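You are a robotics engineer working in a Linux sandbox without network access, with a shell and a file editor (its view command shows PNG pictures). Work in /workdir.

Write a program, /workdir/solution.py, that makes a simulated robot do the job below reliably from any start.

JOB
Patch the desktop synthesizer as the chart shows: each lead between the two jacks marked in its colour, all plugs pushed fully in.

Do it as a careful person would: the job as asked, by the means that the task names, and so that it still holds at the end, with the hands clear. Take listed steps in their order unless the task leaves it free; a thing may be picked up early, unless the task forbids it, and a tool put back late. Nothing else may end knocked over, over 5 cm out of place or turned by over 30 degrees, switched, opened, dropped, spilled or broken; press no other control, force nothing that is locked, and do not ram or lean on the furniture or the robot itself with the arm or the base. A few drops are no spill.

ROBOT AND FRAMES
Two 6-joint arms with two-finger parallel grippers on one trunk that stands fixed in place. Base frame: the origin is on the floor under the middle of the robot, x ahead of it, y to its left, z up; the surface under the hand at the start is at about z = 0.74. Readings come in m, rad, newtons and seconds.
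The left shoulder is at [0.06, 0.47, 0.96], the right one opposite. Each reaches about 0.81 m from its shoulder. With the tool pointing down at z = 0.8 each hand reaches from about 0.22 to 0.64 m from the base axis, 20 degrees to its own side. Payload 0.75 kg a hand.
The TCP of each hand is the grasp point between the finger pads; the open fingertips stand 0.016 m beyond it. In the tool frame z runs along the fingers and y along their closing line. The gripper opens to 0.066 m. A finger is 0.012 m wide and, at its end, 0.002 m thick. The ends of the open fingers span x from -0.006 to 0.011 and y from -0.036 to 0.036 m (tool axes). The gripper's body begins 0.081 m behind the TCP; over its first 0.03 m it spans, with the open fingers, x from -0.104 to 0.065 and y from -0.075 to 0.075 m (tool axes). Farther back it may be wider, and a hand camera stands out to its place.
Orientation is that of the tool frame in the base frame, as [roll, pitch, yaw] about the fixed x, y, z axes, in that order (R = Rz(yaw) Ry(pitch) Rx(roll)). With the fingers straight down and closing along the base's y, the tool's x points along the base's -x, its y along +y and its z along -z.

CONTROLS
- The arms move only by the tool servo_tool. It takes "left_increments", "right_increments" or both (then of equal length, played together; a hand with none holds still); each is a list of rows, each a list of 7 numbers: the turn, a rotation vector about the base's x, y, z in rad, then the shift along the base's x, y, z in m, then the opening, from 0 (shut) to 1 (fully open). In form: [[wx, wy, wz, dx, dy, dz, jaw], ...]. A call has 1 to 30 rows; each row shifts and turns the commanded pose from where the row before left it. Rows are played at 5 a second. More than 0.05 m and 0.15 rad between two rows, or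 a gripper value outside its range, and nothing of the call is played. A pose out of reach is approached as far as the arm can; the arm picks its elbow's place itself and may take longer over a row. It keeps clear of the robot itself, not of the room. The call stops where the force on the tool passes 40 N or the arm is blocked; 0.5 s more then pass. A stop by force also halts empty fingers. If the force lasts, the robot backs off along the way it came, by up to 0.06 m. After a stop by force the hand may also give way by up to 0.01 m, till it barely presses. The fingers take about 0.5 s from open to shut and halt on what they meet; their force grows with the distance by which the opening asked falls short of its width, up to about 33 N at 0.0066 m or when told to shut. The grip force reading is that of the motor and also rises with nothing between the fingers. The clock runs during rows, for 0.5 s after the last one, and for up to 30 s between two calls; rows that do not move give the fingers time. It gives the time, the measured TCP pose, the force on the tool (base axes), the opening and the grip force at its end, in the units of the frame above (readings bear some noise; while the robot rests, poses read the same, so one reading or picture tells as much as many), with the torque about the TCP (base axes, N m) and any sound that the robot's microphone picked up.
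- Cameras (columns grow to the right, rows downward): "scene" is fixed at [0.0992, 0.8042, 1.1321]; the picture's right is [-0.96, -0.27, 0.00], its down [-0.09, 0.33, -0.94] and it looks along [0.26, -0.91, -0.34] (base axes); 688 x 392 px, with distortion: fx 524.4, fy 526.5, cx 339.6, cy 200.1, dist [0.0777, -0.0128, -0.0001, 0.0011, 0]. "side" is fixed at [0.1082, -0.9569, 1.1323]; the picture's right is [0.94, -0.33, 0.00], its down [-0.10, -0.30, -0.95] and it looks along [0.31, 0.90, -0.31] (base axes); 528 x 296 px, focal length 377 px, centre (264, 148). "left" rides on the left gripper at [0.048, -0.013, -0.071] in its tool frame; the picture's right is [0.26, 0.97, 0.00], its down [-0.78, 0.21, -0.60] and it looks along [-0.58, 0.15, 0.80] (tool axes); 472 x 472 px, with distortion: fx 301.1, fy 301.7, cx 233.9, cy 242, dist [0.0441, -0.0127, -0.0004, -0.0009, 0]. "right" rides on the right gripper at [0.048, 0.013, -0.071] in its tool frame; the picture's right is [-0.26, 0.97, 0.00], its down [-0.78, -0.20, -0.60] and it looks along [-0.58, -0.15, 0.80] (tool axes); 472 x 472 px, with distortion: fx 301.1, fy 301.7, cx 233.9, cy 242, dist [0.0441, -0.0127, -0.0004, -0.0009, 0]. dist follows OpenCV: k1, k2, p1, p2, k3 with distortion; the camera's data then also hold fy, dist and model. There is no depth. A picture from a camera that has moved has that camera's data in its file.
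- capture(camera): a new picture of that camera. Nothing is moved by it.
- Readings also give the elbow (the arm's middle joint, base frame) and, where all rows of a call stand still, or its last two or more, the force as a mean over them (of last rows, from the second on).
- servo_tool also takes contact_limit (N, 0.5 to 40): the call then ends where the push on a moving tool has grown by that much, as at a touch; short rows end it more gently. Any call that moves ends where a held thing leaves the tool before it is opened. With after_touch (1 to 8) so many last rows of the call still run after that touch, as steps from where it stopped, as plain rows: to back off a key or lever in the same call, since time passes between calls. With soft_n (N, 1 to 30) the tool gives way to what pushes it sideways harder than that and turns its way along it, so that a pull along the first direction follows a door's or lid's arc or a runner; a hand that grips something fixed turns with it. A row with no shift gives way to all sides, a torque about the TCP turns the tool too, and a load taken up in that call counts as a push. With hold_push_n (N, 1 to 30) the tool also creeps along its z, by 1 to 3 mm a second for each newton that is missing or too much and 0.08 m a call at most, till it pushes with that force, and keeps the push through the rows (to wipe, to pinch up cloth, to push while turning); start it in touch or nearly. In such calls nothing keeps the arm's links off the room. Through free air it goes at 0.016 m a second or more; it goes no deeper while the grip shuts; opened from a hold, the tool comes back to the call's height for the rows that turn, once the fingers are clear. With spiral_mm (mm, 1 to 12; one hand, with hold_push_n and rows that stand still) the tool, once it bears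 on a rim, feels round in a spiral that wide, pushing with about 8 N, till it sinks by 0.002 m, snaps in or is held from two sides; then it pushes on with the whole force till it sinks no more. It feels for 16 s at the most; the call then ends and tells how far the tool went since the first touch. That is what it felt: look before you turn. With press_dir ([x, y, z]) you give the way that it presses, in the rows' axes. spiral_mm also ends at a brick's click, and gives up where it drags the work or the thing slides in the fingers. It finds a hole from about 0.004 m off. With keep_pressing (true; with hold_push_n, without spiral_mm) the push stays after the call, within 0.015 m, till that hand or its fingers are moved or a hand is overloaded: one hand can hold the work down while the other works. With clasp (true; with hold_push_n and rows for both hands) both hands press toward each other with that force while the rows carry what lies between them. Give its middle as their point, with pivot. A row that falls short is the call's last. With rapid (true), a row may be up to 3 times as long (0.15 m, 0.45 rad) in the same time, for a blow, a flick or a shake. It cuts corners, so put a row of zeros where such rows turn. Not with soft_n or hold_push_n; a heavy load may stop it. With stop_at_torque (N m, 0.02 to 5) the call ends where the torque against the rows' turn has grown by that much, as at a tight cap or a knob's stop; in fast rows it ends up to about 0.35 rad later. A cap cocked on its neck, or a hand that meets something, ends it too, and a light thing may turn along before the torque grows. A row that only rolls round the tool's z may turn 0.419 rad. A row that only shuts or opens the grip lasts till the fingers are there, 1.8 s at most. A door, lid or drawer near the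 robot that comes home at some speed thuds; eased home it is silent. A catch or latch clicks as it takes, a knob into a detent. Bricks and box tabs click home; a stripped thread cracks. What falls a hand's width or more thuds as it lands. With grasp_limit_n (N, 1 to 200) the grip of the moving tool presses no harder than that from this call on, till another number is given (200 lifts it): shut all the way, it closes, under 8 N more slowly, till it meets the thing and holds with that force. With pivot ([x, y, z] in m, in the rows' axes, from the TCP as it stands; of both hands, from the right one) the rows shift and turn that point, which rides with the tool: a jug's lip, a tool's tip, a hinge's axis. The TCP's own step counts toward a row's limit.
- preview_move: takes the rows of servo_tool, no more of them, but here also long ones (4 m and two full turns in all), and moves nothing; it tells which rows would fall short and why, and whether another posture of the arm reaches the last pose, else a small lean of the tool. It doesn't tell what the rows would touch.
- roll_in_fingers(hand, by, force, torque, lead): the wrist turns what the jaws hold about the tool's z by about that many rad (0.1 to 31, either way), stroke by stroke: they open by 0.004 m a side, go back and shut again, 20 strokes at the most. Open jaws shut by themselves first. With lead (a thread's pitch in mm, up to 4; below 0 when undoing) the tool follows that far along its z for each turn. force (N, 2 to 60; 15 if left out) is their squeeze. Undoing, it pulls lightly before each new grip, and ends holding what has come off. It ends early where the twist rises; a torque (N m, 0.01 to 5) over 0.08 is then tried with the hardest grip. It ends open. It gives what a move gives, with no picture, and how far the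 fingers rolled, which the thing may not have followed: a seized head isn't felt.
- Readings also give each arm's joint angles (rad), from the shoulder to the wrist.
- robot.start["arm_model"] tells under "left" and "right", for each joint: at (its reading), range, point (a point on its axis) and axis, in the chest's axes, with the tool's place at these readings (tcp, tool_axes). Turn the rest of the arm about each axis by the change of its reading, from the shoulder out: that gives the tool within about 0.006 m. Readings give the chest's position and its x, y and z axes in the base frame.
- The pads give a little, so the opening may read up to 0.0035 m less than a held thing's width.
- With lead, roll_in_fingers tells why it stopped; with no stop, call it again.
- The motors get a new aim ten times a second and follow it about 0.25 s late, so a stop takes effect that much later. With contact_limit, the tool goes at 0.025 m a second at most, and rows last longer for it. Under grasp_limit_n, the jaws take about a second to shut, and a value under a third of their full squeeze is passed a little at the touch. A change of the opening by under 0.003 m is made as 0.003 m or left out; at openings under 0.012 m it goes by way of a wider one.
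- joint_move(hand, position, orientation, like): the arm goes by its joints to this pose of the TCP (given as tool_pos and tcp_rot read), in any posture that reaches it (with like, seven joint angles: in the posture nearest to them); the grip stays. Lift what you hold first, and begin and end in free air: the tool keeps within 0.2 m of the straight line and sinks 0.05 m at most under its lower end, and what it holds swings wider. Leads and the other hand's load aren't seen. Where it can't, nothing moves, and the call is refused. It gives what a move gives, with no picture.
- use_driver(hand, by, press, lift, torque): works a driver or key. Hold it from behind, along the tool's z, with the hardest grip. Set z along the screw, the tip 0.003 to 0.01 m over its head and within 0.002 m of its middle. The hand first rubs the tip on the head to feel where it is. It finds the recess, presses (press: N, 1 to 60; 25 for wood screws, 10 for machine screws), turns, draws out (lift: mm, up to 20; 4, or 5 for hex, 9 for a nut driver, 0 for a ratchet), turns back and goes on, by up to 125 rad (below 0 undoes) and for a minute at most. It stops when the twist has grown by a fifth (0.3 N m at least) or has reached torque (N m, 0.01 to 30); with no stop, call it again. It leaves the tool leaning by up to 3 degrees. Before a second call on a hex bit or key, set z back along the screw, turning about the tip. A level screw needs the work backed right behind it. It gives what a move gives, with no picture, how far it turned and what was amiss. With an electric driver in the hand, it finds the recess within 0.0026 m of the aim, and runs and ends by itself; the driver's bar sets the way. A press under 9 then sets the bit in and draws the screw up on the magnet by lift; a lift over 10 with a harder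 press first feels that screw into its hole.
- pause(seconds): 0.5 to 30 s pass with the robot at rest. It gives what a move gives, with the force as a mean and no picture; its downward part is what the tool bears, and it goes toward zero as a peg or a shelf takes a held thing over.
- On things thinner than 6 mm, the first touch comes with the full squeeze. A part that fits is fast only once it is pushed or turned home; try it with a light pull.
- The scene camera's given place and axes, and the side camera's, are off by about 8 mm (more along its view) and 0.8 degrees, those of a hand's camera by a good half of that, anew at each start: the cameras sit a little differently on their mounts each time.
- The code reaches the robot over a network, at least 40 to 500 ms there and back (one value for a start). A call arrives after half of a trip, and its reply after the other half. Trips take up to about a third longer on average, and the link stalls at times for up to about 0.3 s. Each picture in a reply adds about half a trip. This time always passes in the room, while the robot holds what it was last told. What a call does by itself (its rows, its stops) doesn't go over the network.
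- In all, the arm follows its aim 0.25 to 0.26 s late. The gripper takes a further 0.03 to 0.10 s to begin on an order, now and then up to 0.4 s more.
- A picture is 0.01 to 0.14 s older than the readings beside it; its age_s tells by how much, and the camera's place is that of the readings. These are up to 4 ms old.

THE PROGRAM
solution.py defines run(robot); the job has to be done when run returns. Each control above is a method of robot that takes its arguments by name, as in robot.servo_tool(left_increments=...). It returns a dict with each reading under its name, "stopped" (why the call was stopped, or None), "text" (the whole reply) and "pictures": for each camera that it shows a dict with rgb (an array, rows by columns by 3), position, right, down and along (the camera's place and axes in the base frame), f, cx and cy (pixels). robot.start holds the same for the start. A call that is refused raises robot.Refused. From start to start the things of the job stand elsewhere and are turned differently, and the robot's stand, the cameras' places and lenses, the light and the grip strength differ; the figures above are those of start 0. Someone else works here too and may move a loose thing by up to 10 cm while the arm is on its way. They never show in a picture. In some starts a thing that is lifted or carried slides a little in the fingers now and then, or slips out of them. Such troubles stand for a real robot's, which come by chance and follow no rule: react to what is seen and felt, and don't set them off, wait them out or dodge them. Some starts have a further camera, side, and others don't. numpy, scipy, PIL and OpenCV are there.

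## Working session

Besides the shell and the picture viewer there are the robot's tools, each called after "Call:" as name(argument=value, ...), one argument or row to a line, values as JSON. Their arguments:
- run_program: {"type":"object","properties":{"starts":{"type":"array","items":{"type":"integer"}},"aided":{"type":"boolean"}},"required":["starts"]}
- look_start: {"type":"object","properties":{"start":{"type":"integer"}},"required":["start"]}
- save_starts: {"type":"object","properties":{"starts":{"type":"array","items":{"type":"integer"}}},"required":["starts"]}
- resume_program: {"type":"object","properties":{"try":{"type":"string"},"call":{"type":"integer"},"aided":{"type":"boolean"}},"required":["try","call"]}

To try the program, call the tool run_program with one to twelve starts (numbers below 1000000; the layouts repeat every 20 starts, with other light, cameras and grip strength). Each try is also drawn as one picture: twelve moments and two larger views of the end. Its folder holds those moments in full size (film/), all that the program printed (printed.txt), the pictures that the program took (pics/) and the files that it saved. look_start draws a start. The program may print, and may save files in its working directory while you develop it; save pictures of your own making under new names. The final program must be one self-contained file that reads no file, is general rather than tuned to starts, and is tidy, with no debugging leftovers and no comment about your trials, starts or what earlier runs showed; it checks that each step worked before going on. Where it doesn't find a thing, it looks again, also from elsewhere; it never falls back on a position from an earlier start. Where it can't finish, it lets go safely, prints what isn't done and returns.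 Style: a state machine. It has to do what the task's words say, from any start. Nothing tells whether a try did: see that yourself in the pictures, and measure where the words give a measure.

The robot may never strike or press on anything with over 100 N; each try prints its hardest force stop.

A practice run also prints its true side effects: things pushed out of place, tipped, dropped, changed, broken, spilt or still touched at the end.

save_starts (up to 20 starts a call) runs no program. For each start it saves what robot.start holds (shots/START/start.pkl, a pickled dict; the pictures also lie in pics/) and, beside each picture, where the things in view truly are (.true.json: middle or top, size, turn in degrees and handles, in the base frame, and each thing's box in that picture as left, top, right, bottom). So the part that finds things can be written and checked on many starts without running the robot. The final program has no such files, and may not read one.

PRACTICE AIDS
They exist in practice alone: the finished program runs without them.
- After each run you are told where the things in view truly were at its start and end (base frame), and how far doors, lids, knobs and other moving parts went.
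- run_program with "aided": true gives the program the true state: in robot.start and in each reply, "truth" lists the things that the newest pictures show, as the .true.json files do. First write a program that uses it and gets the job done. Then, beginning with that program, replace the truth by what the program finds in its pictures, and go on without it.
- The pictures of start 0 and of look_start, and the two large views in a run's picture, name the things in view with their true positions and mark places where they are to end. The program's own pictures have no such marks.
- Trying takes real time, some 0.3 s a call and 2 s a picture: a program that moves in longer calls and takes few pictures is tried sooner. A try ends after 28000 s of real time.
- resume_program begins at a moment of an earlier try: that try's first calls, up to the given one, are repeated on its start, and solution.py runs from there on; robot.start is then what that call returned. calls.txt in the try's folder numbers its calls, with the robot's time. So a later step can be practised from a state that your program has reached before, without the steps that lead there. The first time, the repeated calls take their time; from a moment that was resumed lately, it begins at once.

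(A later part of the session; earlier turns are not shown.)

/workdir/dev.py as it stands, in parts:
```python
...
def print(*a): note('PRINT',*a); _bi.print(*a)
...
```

```bash
cd /workdir; cat src/p_job.py dev.py; cat out.sh lib.py draw.py show.py
```

```text
# --------------------------------------------------------------------------
# The job
# --------------------------------------------------------------------------

HOVER = 0.0025                          # height of the pin's tip over the jack while it is lined up
CREEP = 0.0006                          # how far the hand creeps forward as it starts down
HOME_HEIGHT = 0.012                     # of the barrel's middle over the panel
# Where to aim, ahead of the hand and to its left, when the pin keeps missing the hole.
NUDGES = [(0, 0, 0), (0.001, 0, 0), (-0.001, 0, 0), (0, 0, 0), (0.001, 0.0007, 0), (-0.001, -0.0007, 0)]
# Places round the synthesizer, in the panel's frame, where a plug is looked for.
SEARCH_PLACES = [(x, sign * y) for sign in (-1, 1)
                 for x, y in ((-0.12, 0.28), (-0.13, 0.09), (0.0, 0.27), (0.0, 0.08), (0.1, 0.28), (-0.05, 0.42), (0.1, 0.1))]


def mounts_of(readings):
    """Each hand camera's pose in its tool's frame, as the robot states it."""
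    mounts = {}
    for side in SIDES:
        picture = Picture(readings["pictures"][side])
        rot = Rotation.from_euler("xyz", readings[f"{side}_tcp_rot"]).as_matrix()
        mounts[side] = rot.T @ (picture.pos - readings[f"{side}_tool_pos"]), rot.T @ picture.rot
    return mounts


class Job:
    """A state machine: each state is a method that does one step and gives the next state."""

    def __init__(self, robot):
        readings = dict(robot.start)
        self.calibration = Calibration(mounts_of(readings))
        self.hands = {side: Hand(robot, side, self.calibration, readings) for side in SIDES}
        self.patch = {}                                     # jack -> colour, from the chart
        self.seated = {}                                    # jack -> colour, once the plug is home
        self.lying = {colour: [] for colour in COLOURS}     # the free plugs, as last seen
        self.failures = []                                  # (jack, way in) of each attempt that failed
        self.jack = self.way = None                         # the task at hand
        self.plug = self.grip = self.laid = None            # the plug to take, how, and where to lay it
        self.held = None                                    # the plug in the fingers, in tool axes
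        self.watches = []                                   # poses left from which to watch it go in
        self.sightings = 0                                  # how many looks its axis rests on
        self.aim = self.tip = None                          # where its tip should be, and is, from the jack
        self.tries = 0

    def run(self):
        state = self.survey
        while state is not None:
            try:
                state = state()
            except Trouble as trouble:
                print(trouble)
                state = self.recover

    @property
    def hand(self):
        return self.hands[self.grip.side]

    @property
    def watcher(self):
        return self.hands[OTHER[self.grip.side]]

    def alone(self, side):
        """The hand of this side, with the other one out of its way."""
        self.hands[OTHER[side]].park()
        return self.hands[side]

    def look(self, hand):
        picture = hand.look()
        picture.rings = track_panel(self.calibration, picture, [jack for jack in JACKS if jack not in self.seated])
        return picture

    def look_from(self, hand, local, azimuth, lean, distance, row=130):
        """A picture of a place in the panel's frame; the azimuth counts toward the robot's middle."""
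        hand.jaw = FULL_OPENING
        hand.travel(hand.view_of(self.calibration.from_panel(local), azimuth * INWARD[hand.side], lean, distance, row), pace=0.04)
        return self.look(hand)

    # ---- getting to know the place ----

    def survey(self):
        for side in SIDES:
            hand = self.alone(side)
            outward = -INWARD[side]
            for offset in ((0, 0), (0, 0.1), (0, -0.1), (0.08, 0), (-0.08, 0), (0.08, 0.18), (-0.08, 0.18), (0.08, -0.18), (-0.08, -0.18)):
                target = self.calibration.from_panel([offset[0], outward * (offset[1] + 0.02), 0])
                hand.travel(hand.view_of(target, -0.26 * outward, 0.1, 0.3, 150), pace=0.04)
                if len(locate_panel(self.calibration, hand.look())) >= 5:
                    break
            else:
                raise Trouble("the synthesizer was not found")
            self.look_from(hand, [0, 0.05 * outward, 0], -0.3, 0.55, 0.24, 100)
            self.look_from(hand, [-0.03, 0.15 * outward, 0], 0.0, -0.45, 0.2, 150)
            picture = self.look_from(hand, [-0.115, 0.28 * outward, LYING_Z - PANEL_Z], 0.0, -0.5, 0.2, 120)
            measure_fingers(self.calibration, picture)
            for colour in COLOURS:
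                self.lying[colour] += self.plugs_in(picture, colour)[:2]
        return self.study_chart

    def study_chart(self):
        nearer = "left" if self.calibration.centre[1] > 0 else "right"
        for lean, distance, row in ((0.75, 0.38, 155), (0.6, 0.36, 170), (0.9, 0.33, 175)):
            for side in (nearer, OTHER[nearer]):
                picture = self.look_from(self.alone(side), CHART_MIDDLE, 0.1, lean, distance, row)
                patch = read_chart(self.calibration, picture)
                if patch is not None:
                    self.patch = {jack: colour for colour, jacks in patch.items() for jack in jacks}
                    return self.choose
        raise Trouble("the chart could not be read")

    # ---- finding and taking a plug ----

    def choose(self):
        if len(self.seated) == len(self.patch):
            return self.finish

        def setbacks(jack, way):
            return sum(0.7 * (jack == failed) * np.exp(-abs(way.azimuth - tried.azimuth) / 0.2) * (way.side == tried.side)
                       for failed, tried in self.failures)

        self.jack, self.way = next_plug(self.hands, self.patch, self.seated, self.lying, setbacks)
        return self.find

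    def plugs_in(self, picture, colour, near=None, half=0.2):
        """The free plugs of a colour that a picture shows, the clearest first."""
        calibration = self.calibration
        if near is None:
            near = picture.on_level([picture.centre - [0, 90]], LYING_Z)[0]
        standing = [calibration.jack(jack) + height * UP for jack in self.seated if self.seated[jack] == colour
                    for height in (-0.01, 0.0, 0.01, 0.02)]
        found = []
        for z, on_panel in ((LYING_Z, False), (calibration.centre[2] + BARREL_RADIUS, True)):
            for score, middle, axis in find_lying_plugs(picture, colour, near, half, z):
                local = calibration.to_panel(middle)
                over_case = np.all((local[:2] > CASE_LOW[:2]) & (local[:2] < CASE_HIGH[:2]))
                sight = unit(middle - picture.pos)
                if (score > (0.78 if colour == "white" else 0.62) and over_case == on_panel and local[0] < 0.15 and middle[0] > PLATFORM_X
                        and all(np.linalg.norm(np.cross(point - picture.pos, sight)) > 0.008 for point in standing)):
                    found.append((score, Plug(colour, middle, axis)))
        return [plug for _, plug in sorted(found, key=lambda entry: -entry[0])]

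    def find(self):
        colour, calibration = self.patch[self.jack], self.calibration
        known = [calibration.to_panel(plug.middle)[:2] for plug in self.lying[colour]]
        start = known[0] if known else grid_place(self.jack)[:2]
        for place in known + sorted(SEARCH_PLACES, key=lambda place: np.linalg.norm(start - place)):
            local = [*place, LYING_Z - PANEL_Z]
            y = calibration.from_panel(local)[1]
            side = self.way.side if abs(y) < 0.15 else "left" if y > 0 else "right"
            picture = self.look_from(self.alone(side), local, 0.1, -0.3, 0.22, 130)
            plugs = self.plugs_in(picture, colour)[:2]
            if plugs:
                self.lying[colour] = plugs
                return self.plan_grip
        raise Trouble(f"no free {colour} plug was found")

    def plan_grip(self):
        colour, taker, ring = self.patch[self.jack], self.hands[self.way.side], self.calibration.jack(self.jack)
        options = [(*best_grip(taker, plug, self.seated), plug) for plug in self.lying[colour]]
        cost, self.grip, self.plug = min(options, key=lambda option: min(option[0], 9) + np.linalg.norm(option[2].middle - ring) / 0.02)
        self.laid = None
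        if cost == np.inf:
            self.grip, self.laid = self.place_to_lay(any_grips(self.hands, self.plug, self.seated))
        return self.pick

    def place_to_lay(self, grips):
        colour = self.plug.colour
        others = [plug for plugs in self.lying.values() for plug in plugs if plug is not self.plug]
        ends = [self.calibration.jack(jack) for jack in self.seated if self.seated[jack] == colour]
        ends += [plug.middle for plug in [*others, self.plug] if plug.colour == colour]
        return laying_place(self.hands, colour, grips, self.way.side, ends[0], self.seated, others)

    def sight_plug(self, hand, plug, within):
        """Look again at a lying plug from close by; None if it is no longer there."""
        picture = hand.look()
        measure_fingers(self.calibration, picture)
        seen = [(np.linalg.norm(middle - plug.middle) - 0.01 * axis @ plug.axis, middle, axis)
                for _, middle, axis in find_lying_plugs(picture, plug.colour, plug.middle, 0.055, plug.middle[2])]
        _, middle, axis = min(seen, key=lambda entry: entry[0], default=(0, plug.middle, plug.axis))
        if np.linalg.norm(middle - plug.middle) > within:
            return None
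        fits = [fit_plug([picture], plug.colour, middle, way * axis, spread_of((0.003, 0.003, 0.0002), (0.1, 0.1, 0.01))) for way in (1, -1)]
        middle, axis, count = max(fits, key=lambda fit: fit[2] + 4 * fit[1] @ plug.axis)
        return Plug(plug.colour, np.append(middle[:2], plug.middle[2]), unit(axis * [1, 1, 0])) if count >= 14 else None

    def touch_down(self, pose, height):
        """Lower the hand from a height over a pose until it rests on what is below."""
        self.hand.settle(shifted(pose, height * UP))
        push = Push(self.hand, PAD)
        while push.force < 1.5 and push.depth < height + 0.016:
            push.step(0.0035)

    def pick(self):
        hand, plug = self.alone(self.grip.side), self.plug
        hand.jaw = PICK_OPENING
        hand.travel(shifted(grip_pose(plug, self.grip), 0.03 * UP))
        for within in (0.025, 0.012, 0.008):
            plug = self.sight_plug(hand, plug, within)
            if plug is None or grip_cost(hand, plug, self.grip, self.seated) == np.inf:
                return self.find
            pose = grip_pose(plug, self.grip)
            if np.linalg.norm((hand.pose()[0] - pose[0])[:2]) < 0.005:
                break
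            hand.settle(shifted(pose, 0.02 * UP))
        self.touch_down(pose, 0.003)
        hand.set_jaw(0.0)
        if not self.holding():
            raise Trouble(f"the {plug.colour} plug was missed")
        self.held = Plug(plug.colour, HELD_MIDDLE, HELD_AXIS)
        self.lying[plug.colour] = [other for other in self.lying[plug.colour] if other is not self.plug]
        hand.move(shifted(hand.pose(), 0.025 * UP), pace=0.01)
        return self.carry if self.laid is None else self.lay

    def holding(self):
        return self.hand.jaw == 0 and 0.0065 < self.hand.opening < 0.0135

    def lay(self):
        hand, pose = self.alone(self.grip.side), grip_pose(self.laid, self.grip)
        hand.travel(shifted(pose, 0.025 * UP), pace=0.025)
        self.touch_down(pose, 0.007)
        hand.set_jaw(PICK_OPENING)
        self.held = None
        self.lying[self.laid.colour].insert(0, self.laid)
        hand.move(shifted(hand.pose(), 0.025 * UP), pace=0.01)
        return self.choose

    # ---- putting it in ----

    def over_jack(self, offset):
        return upright_pose(self.held.middle, self.held.axis, self.calibration.jack(self.jack) + offset, self.way.azimuth)

    def carry(self):
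        self.hand.travel(self.over_jack(0.018 * UP), pace=0.025)
        if not self.holding():
            raise Trouble(f"the {self.held.colour} plug slipped out")
        low = self.over_jack(np.zeros(3))
        self.watches = watch_poses(self.watcher, low, self.hand.aim_for(low), self.jack, self.seated)
        self.aim, self.tries = -CREEP * heading(self.way.azimuth), 0
        return self.watch

    def watch(self):
        if not self.watches:
            raise Trouble(f"the {self.held.colour} plug could not be seen over its jack")
        self.watcher.jaw = FULL_OPENING
        self.watcher.travel(self.watches.pop(0), pace=0.035)
        self.sightings = 0
        return self.line_up

    def measure(self):
        """See the held plug with both cameras: its tip from the jack, and its axis; None if unclear."""
        pictures = [self.look(self.hand), self.look(self.watcher)]
        pos, rot = self.calibration.place(pictures[0]).tool_pos, pictures[0].tool_rot
        colour, before, along = self.held
        middle, axis, count = fit_held_plug(pictures, colour, before, along, search=self.sightings == 0)
        if count < 36 and self.sightings > 0:
            middle, axis, count = fit_held_plug(pictures, colour, before, along, search=True)
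        if count < 30:
            return None
        steady = np.linalg.norm(middle - before) < 0.002 and np.linalg.norm(axis - along) < 0.07
        self.sightings = self.sightings * steady + 1
        front = middle + 0.5 * BARREL_HALF * axis
        axis = unit(along + (axis - along) / min(self.sightings, 3))
        self.held = Plug(colour, front - 0.5 * BARREL_HALF * axis, axis)
        return pos + rot @ (self.held.middle + PIN_TIP * axis) - self.calibration.jack(self.jack), rot @ axis

    def line_up(self):
        for tolerance in np.linspace(0.0006, 0.0012, 8):
            seen = self.measure()
            if seen is None:
                return self.watch
            self.tip, axis = seen
            off = np.linalg.norm((self.tip - self.aim)[:2])
            if off < tolerance and 0.0005 < self.tip[2] < HOVER + 0.002 and np.linalg.norm(axis[:2]) < 0.035:
                return self.enter
            self.hand.settle(self.over_jack(self.aim + (HOVER if self.tip[2] < 0.012 else 0.004) * UP))
        raise Trouble(f"the {self.held.colour} plug could not be lined up with its jack")

    def enter(self):
        hand, height = self.hand, self.tip[2]
        push = Push(hand, self.held.middle)
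        while push.force < 4 and push.depth < height + 0.004:
            push.step(0.002)
        inside = push.depth > height + 0.003
        seen = None if inside else self.measure()
        if inside or (seen is not None and seen[0][2] < -0.0009 and np.linalg.norm(seen[0][:2]) < 0.0015):
            while not push.snapped and push.force < (30 if push.depth > height + 0.004 else 9) and push.depth < height + 0.02:
                push.step(0.004)
        push.relax()
        if push.snapped:
            return self.release
        self.tries += 1
        if self.tries == len(NUDGES):
            raise Trouble(f"the {self.held.colour} plug did not go in")
        if seen is not None and np.linalg.norm(seen[0][:2]) > 0.001:
            self.aim = (self.aim + (self.tip - seen[0]) * [1, 1, 0]) / 2
        else:
            self.aim = rot_z(self.way.azimuth) @ (np.array(NUDGES[self.tries]) - [CREEP, 0, 0])
        hand.move(shifted(hand.pose(), (push.depth + 0.002) * UP), pace=0.004)
        return self.watch if self.tries == 3 and self.watches else self.line_up

    def release(self):
        hand = self.hand
        hand.set_jaw(RELEASE_OPENING)
        self.seated[self.jack], self.held = self.held.colour, None
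        pose = hand.pose()
        hand.move(shifted(pose, -0.025 * pose[1][:, 2]), pace=0.008)
        self.standing([self.look(hand), self.look(self.watcher)], self.jack)
        self.watcher.park()
        return self.choose

    def standing(self, pictures, jack):
        """How far a jack's plug stands out beyond home; None if it isn't seen."""
        home = self.calibration.jack(jack) + HOME_HEIGHT * UP
        pictures = [self.calibration.place(picture) for picture in pictures]
        middle, _, count = fit_plug(pictures, self.patch[jack], home, -UP, spread_of((0.0015, 0.0015, 0.004), 0.03))
        return (middle - home)[2] if count >= 24 else None

    # ---- ending ----

    def recover(self):
        self.failures.append((self.jack, self.way))
        if self.grip is None or len(self.failures) > 8:
            return None
        self.hand.move(shifted(self.hand.pose(), 0.03 * UP), pace=0.006)
        if self.holding():
            self.grip, self.laid = self.place_to_lay([(0.0, self.grip)])
            return self.lay
        self.held = None
        return self.choose

    def finish(self):
        for hand in self.hands.values():
            hand.park()
        return None


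def run(robot):
    Job(robot).run()


import pickle as _pk, traceback as _tb, time as _time, functools as _ft, builtins as _bi
np.set_printoptions(precision=4, suppress=True, linewidth=250)
_OUT=open('out.txt','w'); _CALLS=[]; _PICS=[]; _T=[0]; _STATES=[]; _TAG=['']; _BASE=[0]; _JOB=[None]
def note(*a):
    _bi.print(f'[{_BASE[0]+len(_CALLS)} p{len(_PICS)-1}]',*a,file=_OUT,flush=True)
def print(*a): note('PRINT',*a); _bi.print(*a)
def _mm(v): return (np.asarray(v)*1000).round(1)
class Spy:
    def __init__(s,r): s.r=r; s.start=r.start; s.Refused=r.Refused; s.truth=None
    def __getattr__(s,n):
        def f(**k):
            rep=getattr(s.r,n)(**k); _T[0]=rep.get('time',_T[0])
            _CALLS.append((n,k,{a:b for a,b in rep.items() if a not in('pictures','truth')})); s.last=rep
            if n=='capture': s.raw=rep['pictures'][k['camera']]; s.truth=rep.get('truth')
            if rep.get('stopped'): note('STOP',rep['stopped'])
            ex=[l for l in rep['text'].split('\n') if not l.startswith(('left','right','chest','time','taken','stopped','stops so far'))]
            if n=='servo_tool' and ex: note('TEXT',ex)
            return rep
        return f
def _wrap(owner,name,after):
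    g=globals(); old=g[name] if owner is None else getattr(owner,name)
    @_ft.wraps(old)
    def new(*a,**k):
        r=old(*a,**k)
        try: after(r,*a,**k)
        except Exception: note('DEVERR',_tb.format_exc())
        return r
    g.__setitem__(name,new) if owner is None else setattr(owner,name,new)
def _looked(p,self):
    c=self.calibration; raw=dict(self.robot.raw); raw['rgb']=np.asarray(raw['rgb'],np.uint8)
    _PICS.append(dict(raw=raw,side=self.side,joints=p.joints,opening=p.opening,x=c.x.copy(),cov=c.cov.astype(np.float32),call=_BASE[0]+len(_CALLS),truth=self.robot.truth,tag=_TAG[0],state=len(_STATES)-1))
_wrap(Hand,'look',_looked)
_LAST={}
_wrap(None,'track_panel',lambda r,c,p,*a: _LAST.__setitem__(p.side,r))
_wrap(None,'fit_plug',lambda r,*a,**k: _LAST.__setitem__('fit',r))
def _true(job,colour,place):
    T=[t for t in (job.hands['left'].robot.truth or []) if t['name']==colour+' patch plug']
    if not T: return ''
    t=min(T,key=lambda t:np.linalg.norm(np.array(t['centre'])-place)); return f"T{t['centre']} {t.get('tilt','')}"
def _measured(r,job):
    s=job.grip.side; rings=''.join(f"{len(_LAST[k])}{'+' if job.jack in _LAST[k] else '-'}" for k in (s,OTHER[s])); Rz=rot_z(job.way.azimuth)
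    if r is None: note('  meas NONE',rings,_LAST['n']); return
    note('  meas',rings,_LAST['n'],'tip',_mm(r[0]@Rz),'tilt',np.degrees(r[1]@Rz)[:2].round(1),'held',_mm(job.held.middle),round(np.degrees(np.arctan2(job.held.axis[0],job.held.axis[2])),1),_true(job,job.held.colour,_LAST['fit'][0]) [-2:])
_wrap(Job,'measure',_measured)
_wrap(Job,'sight_plug',lambda r,job,h,plug,w: note('  sight',None if r is None else (_mm(r.middle-plug.middle)[:2],round(np.degrees(np.arctan2(r.axis[1],r.axis[0])))),_LAST.get('fit',[0]*3)[2]))
_wrap(Job,'standing',lambda r,job,p,j: note('  standing',j,None if r is None else _mm(r),_LAST['fit'][2],_true(job,job.patch[j],_LAST['fit'][0])))
_wrap(None,'fit_held_plug',lambda r,*a,**k: _LAST.__setitem__('n',r[2]))
_STEPS=[]
def _stepped(r,p,d):
    pos,rot=p.hand.read_pose(); Rz=rot_z(azimuth_of(rot))
    _STEPS.append(f"{p.depth*1000:.1f}/{p.force:.0f}/{p.hand.reading('ft_force')[2]:.0f}({(((pos-p.start[0])@Rz)[0]*1000):.1f},{(((pos-p.start[0])@Rz)[1]*1000):.1f})"+('!' if p.snapped else ''))
_wrap(Push,'step',_stepped)
def _freeze(x):
    if isinstance(x,tuple) and hasattr(x,'_fields'): return ('NT',type(x).__name__,[_freeze(v) for v in x])
    if isinstance(x,Counter): return ('CT',dict(x))
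    if isinstance(x,dict): return ('D',[(_freeze(k),_freeze(v)) for k,v in x.items()])
    if isinstance(x,list): return ('L',[_freeze(v) for v in x])
    if isinstance(x,set): return ('S',[_freeze(v) for v in x])
    if isinstance(x,tuple): return ('T',[_freeze(v) for v in x])
    return ('V',x.copy() if isinstance(x,np.ndarray) else x)
def _thaw(x):
    k=x[0]
    if k=='NT': return globals()[x[1]](*[_thaw(v) for v in x[2]])
    if k=='CT': return Counter(x[1])
    if k=='D': return {_thaw(a):_thaw(b) for a,b in x[1]}
    if k in 'LTS': return dict(L=list,T=tuple,S=set)[k](_thaw(v) for v in x[1])
    return x[1]
def _snapshot(job):
    return dict(job=_freeze({k:v for k,v in job.__dict__.items() if k not in('hands','calibration')}),cal=_freeze(job.calibration.__dict__),
        hands={s:_freeze({k:v for k,v in h.__dict__.items() if k not in('robot','calibration','readings')}) for s,h in job.hands.items()},
        readings={k:v for k,v in job.hands['left'].readings.items() if k not in('pictures','truth','arm_model')})
def _restore(job,S):
    job.__dict__.update(_thaw(S['job'])); job.calibration.__dict__.update(_thaw(S['cal']))
    for s,h in job.hands.items(): h.__dict__.update(_thaw(S['hands'][s]))
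    job.hands['left'].readings.update(S['readings'])
    if job.plug is not None:
        for v in job.lying.values():
            for k,p in enumerate(v):
                if np.allclose(p.middle,job.plug.middle): job.plug=p
class _Halt(BaseException): pass
def _state(name):
    old=getattr(Job,name)
    @_ft.wraps(old)
    def new(job):
        _TAG[0]=name; _STATES.append(dict(name=name,call=_BASE[0]+len(_CALLS),time=_T[0],**_snapshot(job)))
        if HALT(job,name): raise _Halt
        info=''
        if name=='find': info=f"{job.patch[job.jack]} {job.jack} {job.way.side} az{job.way.azimuth:.1f} t{_T[0]:.0f}"
        if name=='pick': info=f"{job.grip.side} {job.grip.lean} tw{job.grip.twist:.2f} at {_mm(job.calibration.to_panel(job.plug.middle)).round(0)} {np.degrees(np.arctan2(job.plug.axis[1],job.plug.axis[0])):.0f}"+('' if job.laid is None else f" -> {_mm(job.calibration.to_panel(job.laid.middle)).round(0)} {np.degrees(np.arctan2(job.laid.axis[1],job.laid.axis[0])):.0f}")
        if name in('carry','lay'): info=f"open {job.hand.opening} {job.hand.reading('finger_force')}"
        if name not in('plan_grip','choose'): note(f'#{len(_STATES)-1}',name,info)
        try: return old(job)
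        finally:
            if _STEPS: note('  push',' '.join(_STEPS)); _STEPS.clear()
    setattr(Job,name,new)
for _n in 'survey study_chart choose find plan_grip pick lay carry watch line_up enter release recover finish press_home check inspect give_up'.split():
    if hasattr(Job,_n): _state(_n)
RESUME=None
def HALT(job,name): return False
def run(robot):
    robot=Spy(robot); t0=_time.time()
    if RESUME:
        L=_pk.load(open(f'/workdir/runs/{RESUME[0]}/states.pkl','rb')); S=L['states'][RESUME[1]]; robot.start=L['start']; _BASE[0]=S['call']
    job=Job(robot)
    if RESUME: _restore(job,S); job.survey=getattr(job,RESUME[2] if len(RESUME)>2 else S['name'])
    try: job.run()
    except _Halt: note('HALT')
    except Exception: note(_tb.format_exc()); _bi.print(_tb.format_exc())
    note('END',len(job.seated),'t',_T[0],'real',round(_time.time()-t0))
    _pk.dump(dict(start=robot.start,states=_STATES),open('states.pkl','wb'))
    _pk.dump(dict(start=robot.start,calls=_CALLS,pics=_PICS,states=_STATES,mounts=job.calibration.mounts),open('log.pkl','wb'))
sed 's/np.float64//g; s/array//g; s/\[ */[/g; s/  */ /g' runs/$1/out.txt | grep -v 'stops so far' | grep -E "${2:-.}" | cut -c1-${3:-330}
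import glob,pickle
for _f in sorted(glob.glob('/workdir/src/[a-y]_*.py')): exec(compile(open(_f).read(),_f,'exec'))
np.set_printoptions(precision=4, suppress=True, linewidth=170)
from mont import mont
def rpy(r): return Rotation.from_euler('xyz', r).as_matrix()
def q6(r,side): return np.delete(np.array(r[side+'_joint angles']),2)
def mounts_of(st):
    m={}
    for side in SIDES:
        p=Picture(st['pictures'][side]); R=rpy(st[side+'_tcp_rot']); m[side]=(R.T@(p.pos-st[side+'_tool_pos']),R.T@p.rot)
    return m
def pic_of(cal,raw,r,side):
    p=Picture(raw,side,q6(r,side),r[side+'_opening']); cal.moved(side,p.joints); return cal.place(p)
def load(run):
    return pickle.load(open(glob.glob(f'/workdir/runs/{run}*/log.pkl')[0] if not run.endswith('/') else f'/workdir/runs/{run}log.pkl','rb'))
def replay(L,i):
    d=L['pics'][i]; cal=Calibration(mounts_of(L['start']) if 'mounts' not in L else L['mounts']); cal.x=d['x'].copy(); cal.cov=d['cov'].astype(float)
    return cal,cal.place(Picture(d['raw'],d['side'],d['joints'],d['opening']))
exec(open('/workdir/draw.py').read())
def crop(P,centre,half_mm=32,size=260,outl=None,ring=None,gamma=.7):
    c=P.pixels(centre); h=half_mm/1000/np.linalg.norm(centre-P.pos)*301*1.05; sc=size/(2*h)
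    M=np.array([[sc,0,size/2-c[0]*sc],[0,sc,size/2-c[1]*sc]]); im=cv2.warpAffine(((P.rgb[...,::-1]/255)**gamma*255).astype(np.uint8),M,(size,size),flags=cv2.INTER_CUBIC)
    def dots(p,col):
        for u in np.reshape(p,(-1,2))@M[:,:2].T+M[:,2]: cv2.circle(im,(int(round(u[0])),int(round(u[1]))),1,col,-1)
    if outl is not None: dots(P.pixels(plug_outline(*outl,P.pos)[0]),(255,255,0)); dots(P.pixels(outl[0]+PIN_TIP*outl[1]),(255,0,255))
    if ring is not None: dots(P.pixels(ring+RING_RADIUS*np.array([heading(a) for a in np.arange(0,6.28,.6)])),(0,255,255))
    return im
def thaw(x):
    k=x[0]
    if k=='NT': return globals()[x[1]](*[thaw(v) for v in x[2]])
    if k=='CT': return Counter(x[1])
    if k=='D': return {thaw(a):thaw(b) for a,b in x[1]}
    if k in 'LTS': return dict(L=list,T=tuple,S=set)[k](thaw(v) for v in x[1])
    return x[1]
def state_of(L,i): return thaw(L['states'][L['pics'][i]['state']]['job'])
def pair_of(L,i):
    J=state_of(L,i); cal,B=replay(L,i+1); A=cal.place(replay(L,i)[1]); B.rings=track_panel(cal,B,[j for j in JACKS if j not in J['seated']]); cal.place(A); return J,cal,A,B
from lib import *
import sys
L=load(sys.argv[1]); I=[int(a) for a in sys.argv[4:]]
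ims=[]
for i in I:
    im=np.ascontiguousarray(L['pics'][i]['raw']['rgb'][:,:,::-1]).astype(np.uint8); cv2.putText(im,f"{i} {L['pics'][i]['tag']}",(5,im.shape[0]-8),0,.7,(255,0,255),2); ims.append(im)
mont(ims,'v/a.png',int(sys.argv[2]),float(sys.argv[3]))
```

View /workdir/start0/pics/000_scene.png

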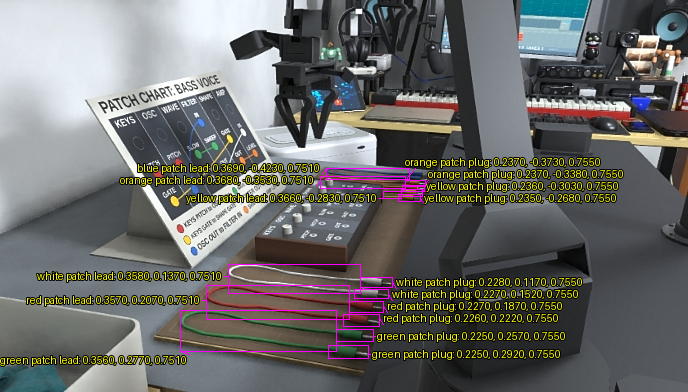

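```bash
cd /workdir; ls runs; ls runs/017_start2 runs/018*; ls shots | head -30; sh out.sh 017_start2 | head -120
```

```text
002_start1
003_start1
003_start12
003_start7
004_start1
005_start0
005_start11
005_start13
005_start15
005_start2
005_start4
006_start11
006_start13
006_start15
006_start2
006_start4
006_start8
007_start2
008_start2
009_start2
010_start2
011_start2
012_start2
013_start2
014_start2
015_start0
016_start2
017_start0
017_start11
017_start2
018_start2
r017_start0
r017_start11
r017_start2
runs/017_start2:
calls.txt
film
film.png
log.pkl
out.txt
pics
printed.txt
solution.py
states.pkl

runs/018_start2:
calls.txt
film
film.png
out.txt
pics
prev.pkl
printed.txt
solution.py
0
1
10
11
12
13
14
15
16
17
18
19
2
3
4
5
6
7
8
9
[0 p-1] #0 survey 
[18 p7] #1 study_chart 
[20 p8] #3 find red (1, 1) left az-0.2 t41
[23 p9] #5 pick left -0.72 tw0.00 at [-112. 259. -37.] -180
[25 p10] sight (([2.1, 0.2]), 180) 28
[30 p10] push 3.0/1/3(0.0,-0.1) 4.1/4/8(0.4,-0.1)
[30 p10] #6 carry open 0.0107 32.6
[32 p10] #7 watch 
[33 p10] #8 line_up 
[35 p12] meas 2+6+ 49 tip [-1.5 -5.2 18.3] tilt [0.3 0.1] held [6.9 -0.4 10.7] 51.7 2
[38 p14] meas 4+6+ 50 tip [0.7 0.2 5.9] tilt [0.5 0.3] held [6.8 -0.3 11.2] 51.4 1
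[41 p16] meas 3+6+ 50 tip [-1.4 -0.6 3.4] tilt [-0.1 0.5] held [6.8 -0.3 11.3] 51.5 1
[44 p18] meas 3+6+ 49 tip [-1. 0.1 2.3] tilt [0.3 0.3] held [6.7 -0.3 11.2] 51.3 1
[44 p18] #9 enter 
[52 p20] meas 3+5+ 52 tip [0.3 -1. -0.9] tilt [0.1 0. ] held [6.8 -0.3 10.8] 51.8 1
[54 p20] push 0.2/1/2(0.8,-1.7) 0.6/2/3(1.9,-1.7) 1.8/2/2(2.0,-1.8) 3.3/3/5(1.7,-0.9) 3.4/4/8(1.8,-0.9) 3.5/5/9(2.1,-1.1)
[54 p20] #10 line_up 
[56 p22] meas 3+6+ 49 tip [0.4 -1.4 2.5] tilt [-0.3 -0. ] held [6.8 -0.3 11. ] 52.2 0
[59 p24] meas 3+6+ 48 tip [-1.8 -0.5 2.9] tilt [-0.1 -0.1] held [6.8 -0.3 11.1] 52.3 0
[62 p26] meas 3+6+ 48 tip [-2. 0.9 2.5] tilt [-0.2 0.3] held [6.8 -0.3 11.1] 52.4 0
[65 p28] meas 3+6+ 49 tip [-1.1 -0.9 3.9] tilt [0.3 0. ] held [6.8 -0.3 11.3] 52.2 1
[68 p30] meas 3+6+ 42 tip [-1.4 0.2 2.5] tilt [0.1 -0. ] held [6.7 -0.3 11.2] 52.1 0
[68 p30] #11 enter 
[81 p30] TEXT ['heard: snap']
[82 p30] push 1.5/0/3(0.3,-0.3) 3.5/0/3(0.4,-0.2) 4.5/1/3(0.8,-0.1) 4.9/2/3(1.3,-0.1) 5.0/3/6(1.8,-0.1) 5.4/4/5(1.4,0.1) 6.8/4/6(1.5,0.1) 10.0/4/5(1.6,-0.0) 11.2/6/10(1.7,-0.2) 11.7/8/10(1.6,-0.3) 12.4/10/13(1.6,-0.3) 12.9/11/14(1.6,-0.2) 17.2/11/15(1.6,0.1)!
[82 p30] #12 release 
[86 p32] standing (1, 1) 0.5 72 T[0.454, 0.04, 0.801] 0
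[87 p32] #14 find red (0, 1) left az-0.1 t140
[89 p33] #16 pick left -0.72 tw0.24 at [-103. 294. -38.] 138
[91 p34] sight (([0.7, -0.3]), 138) 24
[96 p34] push 2.7/1/6(0.3,0.2) 2.9/6/12(0.4,0.3)
[96 p34] #17 carry open 0.0107 32.9
[98 p34] #18 watch 
[99 p34] #19 line_up 
[101 p36] meas 1+3+ 42 tip [1.6 -3.1 14. ] tilt [8.8 0.2] held [7.8 -0.4 11.6] 42.9 11
[104 p38] meas 1+3+ 46 tip [-0.1 1.8 4.8] tilt [-0.1 0.1] held [7.9 -0.4 11.1] 42.9 2
[107 p40] meas 1+3+ 49 tip [-1.3 -0.4 2.8] tilt [0.2 0.1] held [7.8 -0.3 11.3] 42.8 2
[110 p42] meas 1+3+ 50 tip [-1.3 -0.4 2.5] tilt [-0.1 -0.1] held [7.8 -0.3 11.1] 43.0 2
[110 p42] #20 enter 
[122 p42] TEXT ['heard: snap']
[123 p42] push 3.4/0/3(-0.3,0.8) 4.2/1/4(0.2,0.7) 4.6/2/5(0.3,0.4) 5.7/2/6(0.4,0.5) 6.9/3/7(0.1,0.6) 10.0/3/8(0.2,0.5) 10.9/5/11(0.3,0.3) 11.4/7/12(0.1,0.4) 12.1/10/16(0.7,0.3) 13.0/11/16(0.4,0.6) 13.2/14/20(0.5,0.5) 17.1/14/18(0.7,0.9)!
[123 p42] #21 release 
[127 p44] standing (0, 1) 0.7 71 T[0.455, 0.092, 0.801] 1
[128 p44] #23 find blue (3, 0) right az0.1 t212
[131 p45] #25 pick right -0.72 tw0.00 at [-114. -332. -39.] -180
[133 p46] sight (([0.8, 0.1]), 179) 28
[138 p46] push 2.9/1/3(0.3,-0.0) 4.9/4/10(0.3,-0.1)
[138 p46] #26 carry open 0.0107 33.3
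[140 p46] #27 watch 
[141 p46] #28 line_up 
[143 p48] meas 1+5+ 40 tip [2.1 -1.3 15.1] tilt [1.7 -0.1] held [6.4 0.4 10.6] 50.6 
[146 p50] meas 1+5+ 39 tip [2.3 1.3 7.6] tilt [0.5 0.3] held [6.4 0.6 10.1] 50.4 
[149 p52] meas 2+5+ 45 tip [-1.1 -1. 1.4] tilt [-0.2 0.1] held [6.5 0.5 10.2] 50.5 
[152 p54] meas 2+5+ 43 tip [-1.3 0.6 2. ] tilt [-0.3 0.1] held [6.4 0.5 10. ] 50.5 
[155 p56] meas 1+4+ 47 tip [-0.2 0.1 2. ] tilt [-0.1 -0.1] held [6.6 0.5 10.1] 50.7 
[155 p56] #29 enter 
[163 p58] meas 2+3+ 39 tip [1.6 0.8 -0.8] tilt [0. -0.] held [6.8 0.5 9.9] 51.1 
[165 p58] push 0.9/1/3(0.8,0.1) 1.9/1/4(0.9,0.1) 2.7/2/2(1.8,0.6) 3.0/3/5(1.9,0.7) 3.1/4/8(1.9,0.7) 3.2/5/9(2.1,0.8)
[165 p58] #30 line_up 
[167 p60] meas 1+2+ 43 tip [2.2 1.3 3. ] tilt [-0.1 -0.1] held [6.5 0.5 9.9] 51.2 
[170 p62] meas 1+4+ 43 tip [-1.3 -0.7 3.2] tilt [-0.1 0.1] held [6.6 0.6 10. ] 51.2 
[170 p62] #31 enter 
[182 p62] TEXT ['heard: snap']
[183 p62] push 2.4/0/2(0.6,0.3) 4.6/0/2(0.7,0.0) 5.7/0/4(1.1,0.2) 6.2/1/5(1.3,0.8) 6.3/2/6(1.4,0.9) 7.3/3/4(1.2,1.0) 8.7/4/9(1.5,1.1) 9.3/6/10(1.5,1.1) 12.9/6/8(1.5,0.8) 14.4/8/12(1.7,1.2) 14.7/9/14(1.9,1.1) 18.8/9/11(1.5,0.8)!
[183 p62] #32 release 
[187 p64] standing (3, 0) 0.4 69 
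[188 p64] #34 find blue (1, 2) right az0.3 t304
[190 p65] #36 pick right -0.72 tw-0.24 at [-36. -295. -41.] -131
[192 p66] sight (([-3.9, -0.8]), -126) 23
[192 p66] #37 find blue (1, 2) right az0.3 t315
[194 p67] #39 pick right -0.72 tw-0.34 at [-39. -295. -40.] -125
[196 p68] sight (([-0.9, -0.4]), -127) 23
[201 p68] push 2.9/1/7(0.2,-0.9) 3.0/5/10(0.2,-1.0)
[201 p68] #40 carry open 0.0107 32.9
[203 p68] #41 watch 
[204 p68] #42 line_up 
[206 p70] meas 4+5+ 40 tip [5.9 -5.3 16. ] tilt [13.4 0.3] held [9.4 0.5 9.2] 38.0 
[209 p72] meas 4+4+ 35 tip [1.2 -3.6 4.2] tilt [1.4 -0.7] held [9.4 0.5 9. ] 36.6 
[212 p74] meas 4+4+ 42 tip [-1.8 -0.3 0.9] tilt [-0.4 -0.1] held [9.7 0.5 8.6] 36.9 
[215 p76] meas 4+3+ 39 tip [-0.6 0.5 2. ] tilt [-0.2 0.1] held [9.6 0.5 8.7] 37.2 
[215 p76] #43 enter 
[228 p76] TEXT ['heard: snap']
[229 p76] push 1.3/0/3(0.3,-0.3) 3.2/0/3(-0.5,-1.2) 3.9/1/5(-0.2,-0.3) 5.0/1/4(-0.5,-0.7) 5.5/2/5(-0.4,-0.7) 5.9/3/6(-0.4,-0.4) 6.4/4/7(-0.4,-0.4) 9.8/4/7(-0.4,-0.4) 10.9/5/10(-0.4,-0.4) 11.4/7/12(-0.4,-0.4) 11.9/9/13(-0.3,-0.2) 14.3/9/10(-0.6,-0.4) 16.4/10/16(-0.2,-0.3)!
[229 p76] #44 release 
[233 p78] standing (1, 2) 0.9 70 
[234 p78] #46 find green (3, 1) left az-0.3 t385
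[237 p79] #48 pick left -0.72 tw0.00 at [-113. 328. -41.] -180
[239 p80] sight (([2.3, -0.1]), 179) 27
[244 p80] push 2.6/1/6(0.0,0.0) 2.8/6/14(0.1,0.1)
[244 p80] #49 carry open 0.0107 33.2
[245 p80] #50 watch 
[246 p80] #51 line_up 
[248 p82] meas 3+5+ 50 tip [-0.9 4.5 10.9] tilt [0. 1.4] held [5.8 -0.3 10.5] 51.0 2
[251 p84] meas 3+5+ 48 tip [1.3 0.8 5.4] tilt [0.8 -0.2] held [5.9 -0.2 10.5] 50.6 2
[254 p86] meas 3+5+ 44 tip [-0.8 0.6 2. ] tilt [0.2 0.3] held [5.9 -0.2 10.5] 50.4 1
[254 p86] #52 enter 
[268 p86] TEXT ['heard: snap']
[269 p86] push 2.4/0/2(-0.3,0.3) 3.5/0/4(-0.2,-0.1) 3.2/1/2(0.7,-0.6) 4.4/2/6(0.7,-0.5) 4.4/3/5(0.7,-0.5) 4.5/3/7(0.8,-0.5) 6.0/4/6(0.2,-0.3) 6.3/4/7(0.3,-0.3) 9.7/5/5(0.5,-0.2) 10.4/6/9(0.4,-0.5) 11.5/7/12(0.7,-0.8) 12.0/9/12(0.7,-0.8) 12.6/10/14(0.9,-0.7) 16.3/10/12(0.5,-0.5)!
[269 p86] #53 release 
[273 p88] standing (3, 1) 0.5 72 T[0.453, -0.063, 0.801] 1
[274 p88] #55 find green (2, 1) left az0.0 t454
[276 p89] #57 pick left -0.72 tw0.12 at [-39. 284. -42.] 143
[278 p90] sight (([-0., 0.]), 141) 26
[282 p90] push 0.9/3/10(0.4,0.4)
[282 p90] #58 carry open 0.0107 33.2
[284 p90] #59 watch 
[285 p90] #60 line_up 
[287 p92] meas 1+3+ 43 tip [-0.2 3.1 13.9] tilt [-1.3 2.3] held [5.6 -0.4 10.8] 53.6 2
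[290 p94] meas 1+3+ 42 tip [0.4 -0.5 9. ] tilt [0.1 -0.5] held [5.8 -0.4 10.3] 53.7 2
[293 p96] meas 1+4+ 40 tip [-2.5 0.1 0.8] tilt [0.2 0.3] held [5.6 -0.4 10.5] 53.5 1
[296 p98] meas 1+3+ 41 tip [-0.6 1.2 2.6] tilt [-0.2 0.1] held [5.7 -0.5 10.3] 53.5 1
[299 p100] meas 1+3+ 41 tip [-0.5 -1.1 3.6] tilt [0.2 -0.1] held [5.6 -0.4 10.4] 53.4 1
[302 p102] meas 1+3+ 43 tip [-1.9 -0.3 0.4] tilt [-0.1 0.1] held [5.6 -0.4 10.3] 53.3 1
[305 p104] meas 1+3+ 43 tip [-0.8 0.6 3.2] tilt [0.3 0.2] held [5.6 -0.4 10.6] 53.3 1
[305 p104] #61 enter 
[319 p104] TEXT ['heard: snap']
[320 p104] push 1.0/0/3(0.5,0.1) 2.4/1/2(0.6,0.1) 4.7/1/3(0.6,0.0) 5.4/1/4(0.6,-0.5) 5.8/2/6(0.8,-0.7) 6.1/3/6(1.1,-0.9) 6.4/4/4(1.0,-0.9) 7.9/4/6(1.0,-0.6) 11.0/4/7(0.9,-0.7) 11.8/6/9(0.8,-1.0) 12.8/7/12(0.9,-0.8) 13.3/9/13(1.1,-0.9) 13.8/11/14(1.1,-0.9) 17.8/11/14(1.1,-0.7)!
[320 p104] #62 release 
[324 p106] standing (2, 1) 0.5 63 T[0.454, -0.012, 0.801] 1
[325 p106] #64 find white (5, 1) left az-0.8 t537
```

```bash
cd /workdir; sh out.sh 017_start2 | sed -n '120,330p' | grep -v 'meas\|push' | cut -c1-200 | head -90; python3 -c "
from PIL import Image
print(Image.open('runs/017_start2/film.png').size)"
```

```text
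[325 p106] #64 find white (5, 1) left az-0.8 t537
[327 p107] #66 pick left -0.72 tw0.24 at [-115. 224. -42.] -180
[329 p108] sight (([3.4, -1.6]), 180) 27
[333 p108] #67 carry open 0.0107 32.3
[334 p108] #68 watch 
[335 p108] #69 line_up 
[337 p110] PRINT the left hand can't reach [0.443 -0.161 0.836]
[337 p110] #70 recover 
[338 p110] #71 lay open 0.0107 32.8
[347 p110] #73 find white (5, 1) left az-0.8 t590
[349 p111] #75 pick left -0.72 tw0.00 at [-2. 205. -42.] -82
[351 p112] sight (([4.8, -6.1]), -85) 24
[353 p113] sight (([-0.7, 0.2]), -86) 24
[357 p113] #76 carry open 0.0104 32.9
[359 p113] #77 watch 
[360 p113] #78 line_up 
[368 p119] PRINT the left hand can't reach [0.444 -0.163 0.835]
[368 p119] #79 recover 
[369 p119] #80 lay open 0.0107 33.2
[378 p119] #81 recover 
[379 p119] #83 find yellow (4, 1) right az-0.0 t659
[382 p120] #85 pick right -0.72 tw-0.24 at [-118. -223. -43.] 178
[384 p121] sight (([5.3, 1.3]), 179) 26
[386 p122] sight (([0.4, -0.2]), 179) 28
[390 p122] #86 carry open 0.0104 32.7
[391 p122] #87 watch 
[392 p122] #88 line_up 
[400 p128] #89 enter 
[420 p128] #90 line_up 
[428 p134] #91 watch 
[429 p134] #92 line_up 
[440 p142] #93 enter 
[450 p144] #94 line_up 
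[458 p150] #95 enter 
[469 p152] #96 watch 
[470 p152] #97 line_up 
[478 p158] #98 enter 
[490 p160] #99 line_up 
[504 p170] #100 enter 
[513 p172] #101 line_up 
[524 p180] #102 enter 
[535 p182] PRINT the yellow plug did not go in
[535 p182] #103 recover 
[536 p182] #104 lay open 0.0107 32.7
[543 p182] #106 find yellow (4, 1) right az0.2 t880
[545 p183] #108 pick right -0.72 tw0.00 at [-116. -155. -42.] 112
[547 p184] sight (([4.1, 1. ]), 112) 18
[549 p185] sight (([-0.3, -0.1]), 112) 26
[553 p185] #109 carry open 0.0107 32.8
[555 p185] #110 watch 
[556 p185] #111 line_up 
[564 p191] #112 enter 
[573 p193] #113 line_up 
[578 p197] #114 enter 
[589 p197] #115 release 
[593 p199] standing (4, 1) 0.2 70 T[0.453, -0.116, 0.801] 1
[594 p199] #117 find yellow (0, 2) right az0.4 t959
[596 p200] #119 pick right -0.72 tw-0.24 at [-132. -130. -42.] 123
[598 p201] sight (([5.2, 1.4]), 123) 18
[600 p202] sight (([-0.4, -0.4]), 122) 25
[604 p202] #120 carry open 0.0104 32.4
[605 p202] #121 watch 
[606 p202] #122 line_up 
[617 p210] #123 enter 
[628 p212] #124 line_up 
[639 p220] #125 enter 
[654 p222] #126 line_up 
[668 p232] #127 enter 
[688 p232] #128 release 
[692 p234] standing (0, 2) 2.3 55 T[0.413, 0.093, 0.801] 1
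[693 p234] #130 find white (3, 2) left az-0.4 t1094
[696 p235] #132 pick left -0.72 tw0.12 at [-33. 237. -42.] -22
[699 p236] sight (([2. , -1.9]), -23) 26
[701 p237] sight (([0.2, -0.1]), -23) 24
[705 p237] #133 carry open 0.0107 32.9
[707 p237] #134 watch 
[708 p237] #135 line_up 
[710 p239] #136 watch 
[711 p239] #137 line_up 
[722 p247] #138 watch 
[723 p247] #139 line_up 
[725 p249] #140 watch 
[726 p249] #141 line_up 
[731 p253] #142 watch 
[732 p253] #143 line_up 
[734 p255] #144 watch 
[735 p255] #145 line_up 
[737 p257] #146 watch 
[738 p257] #147 line_up 
[743 p261] #148 watch 
(1280, 1000)
```

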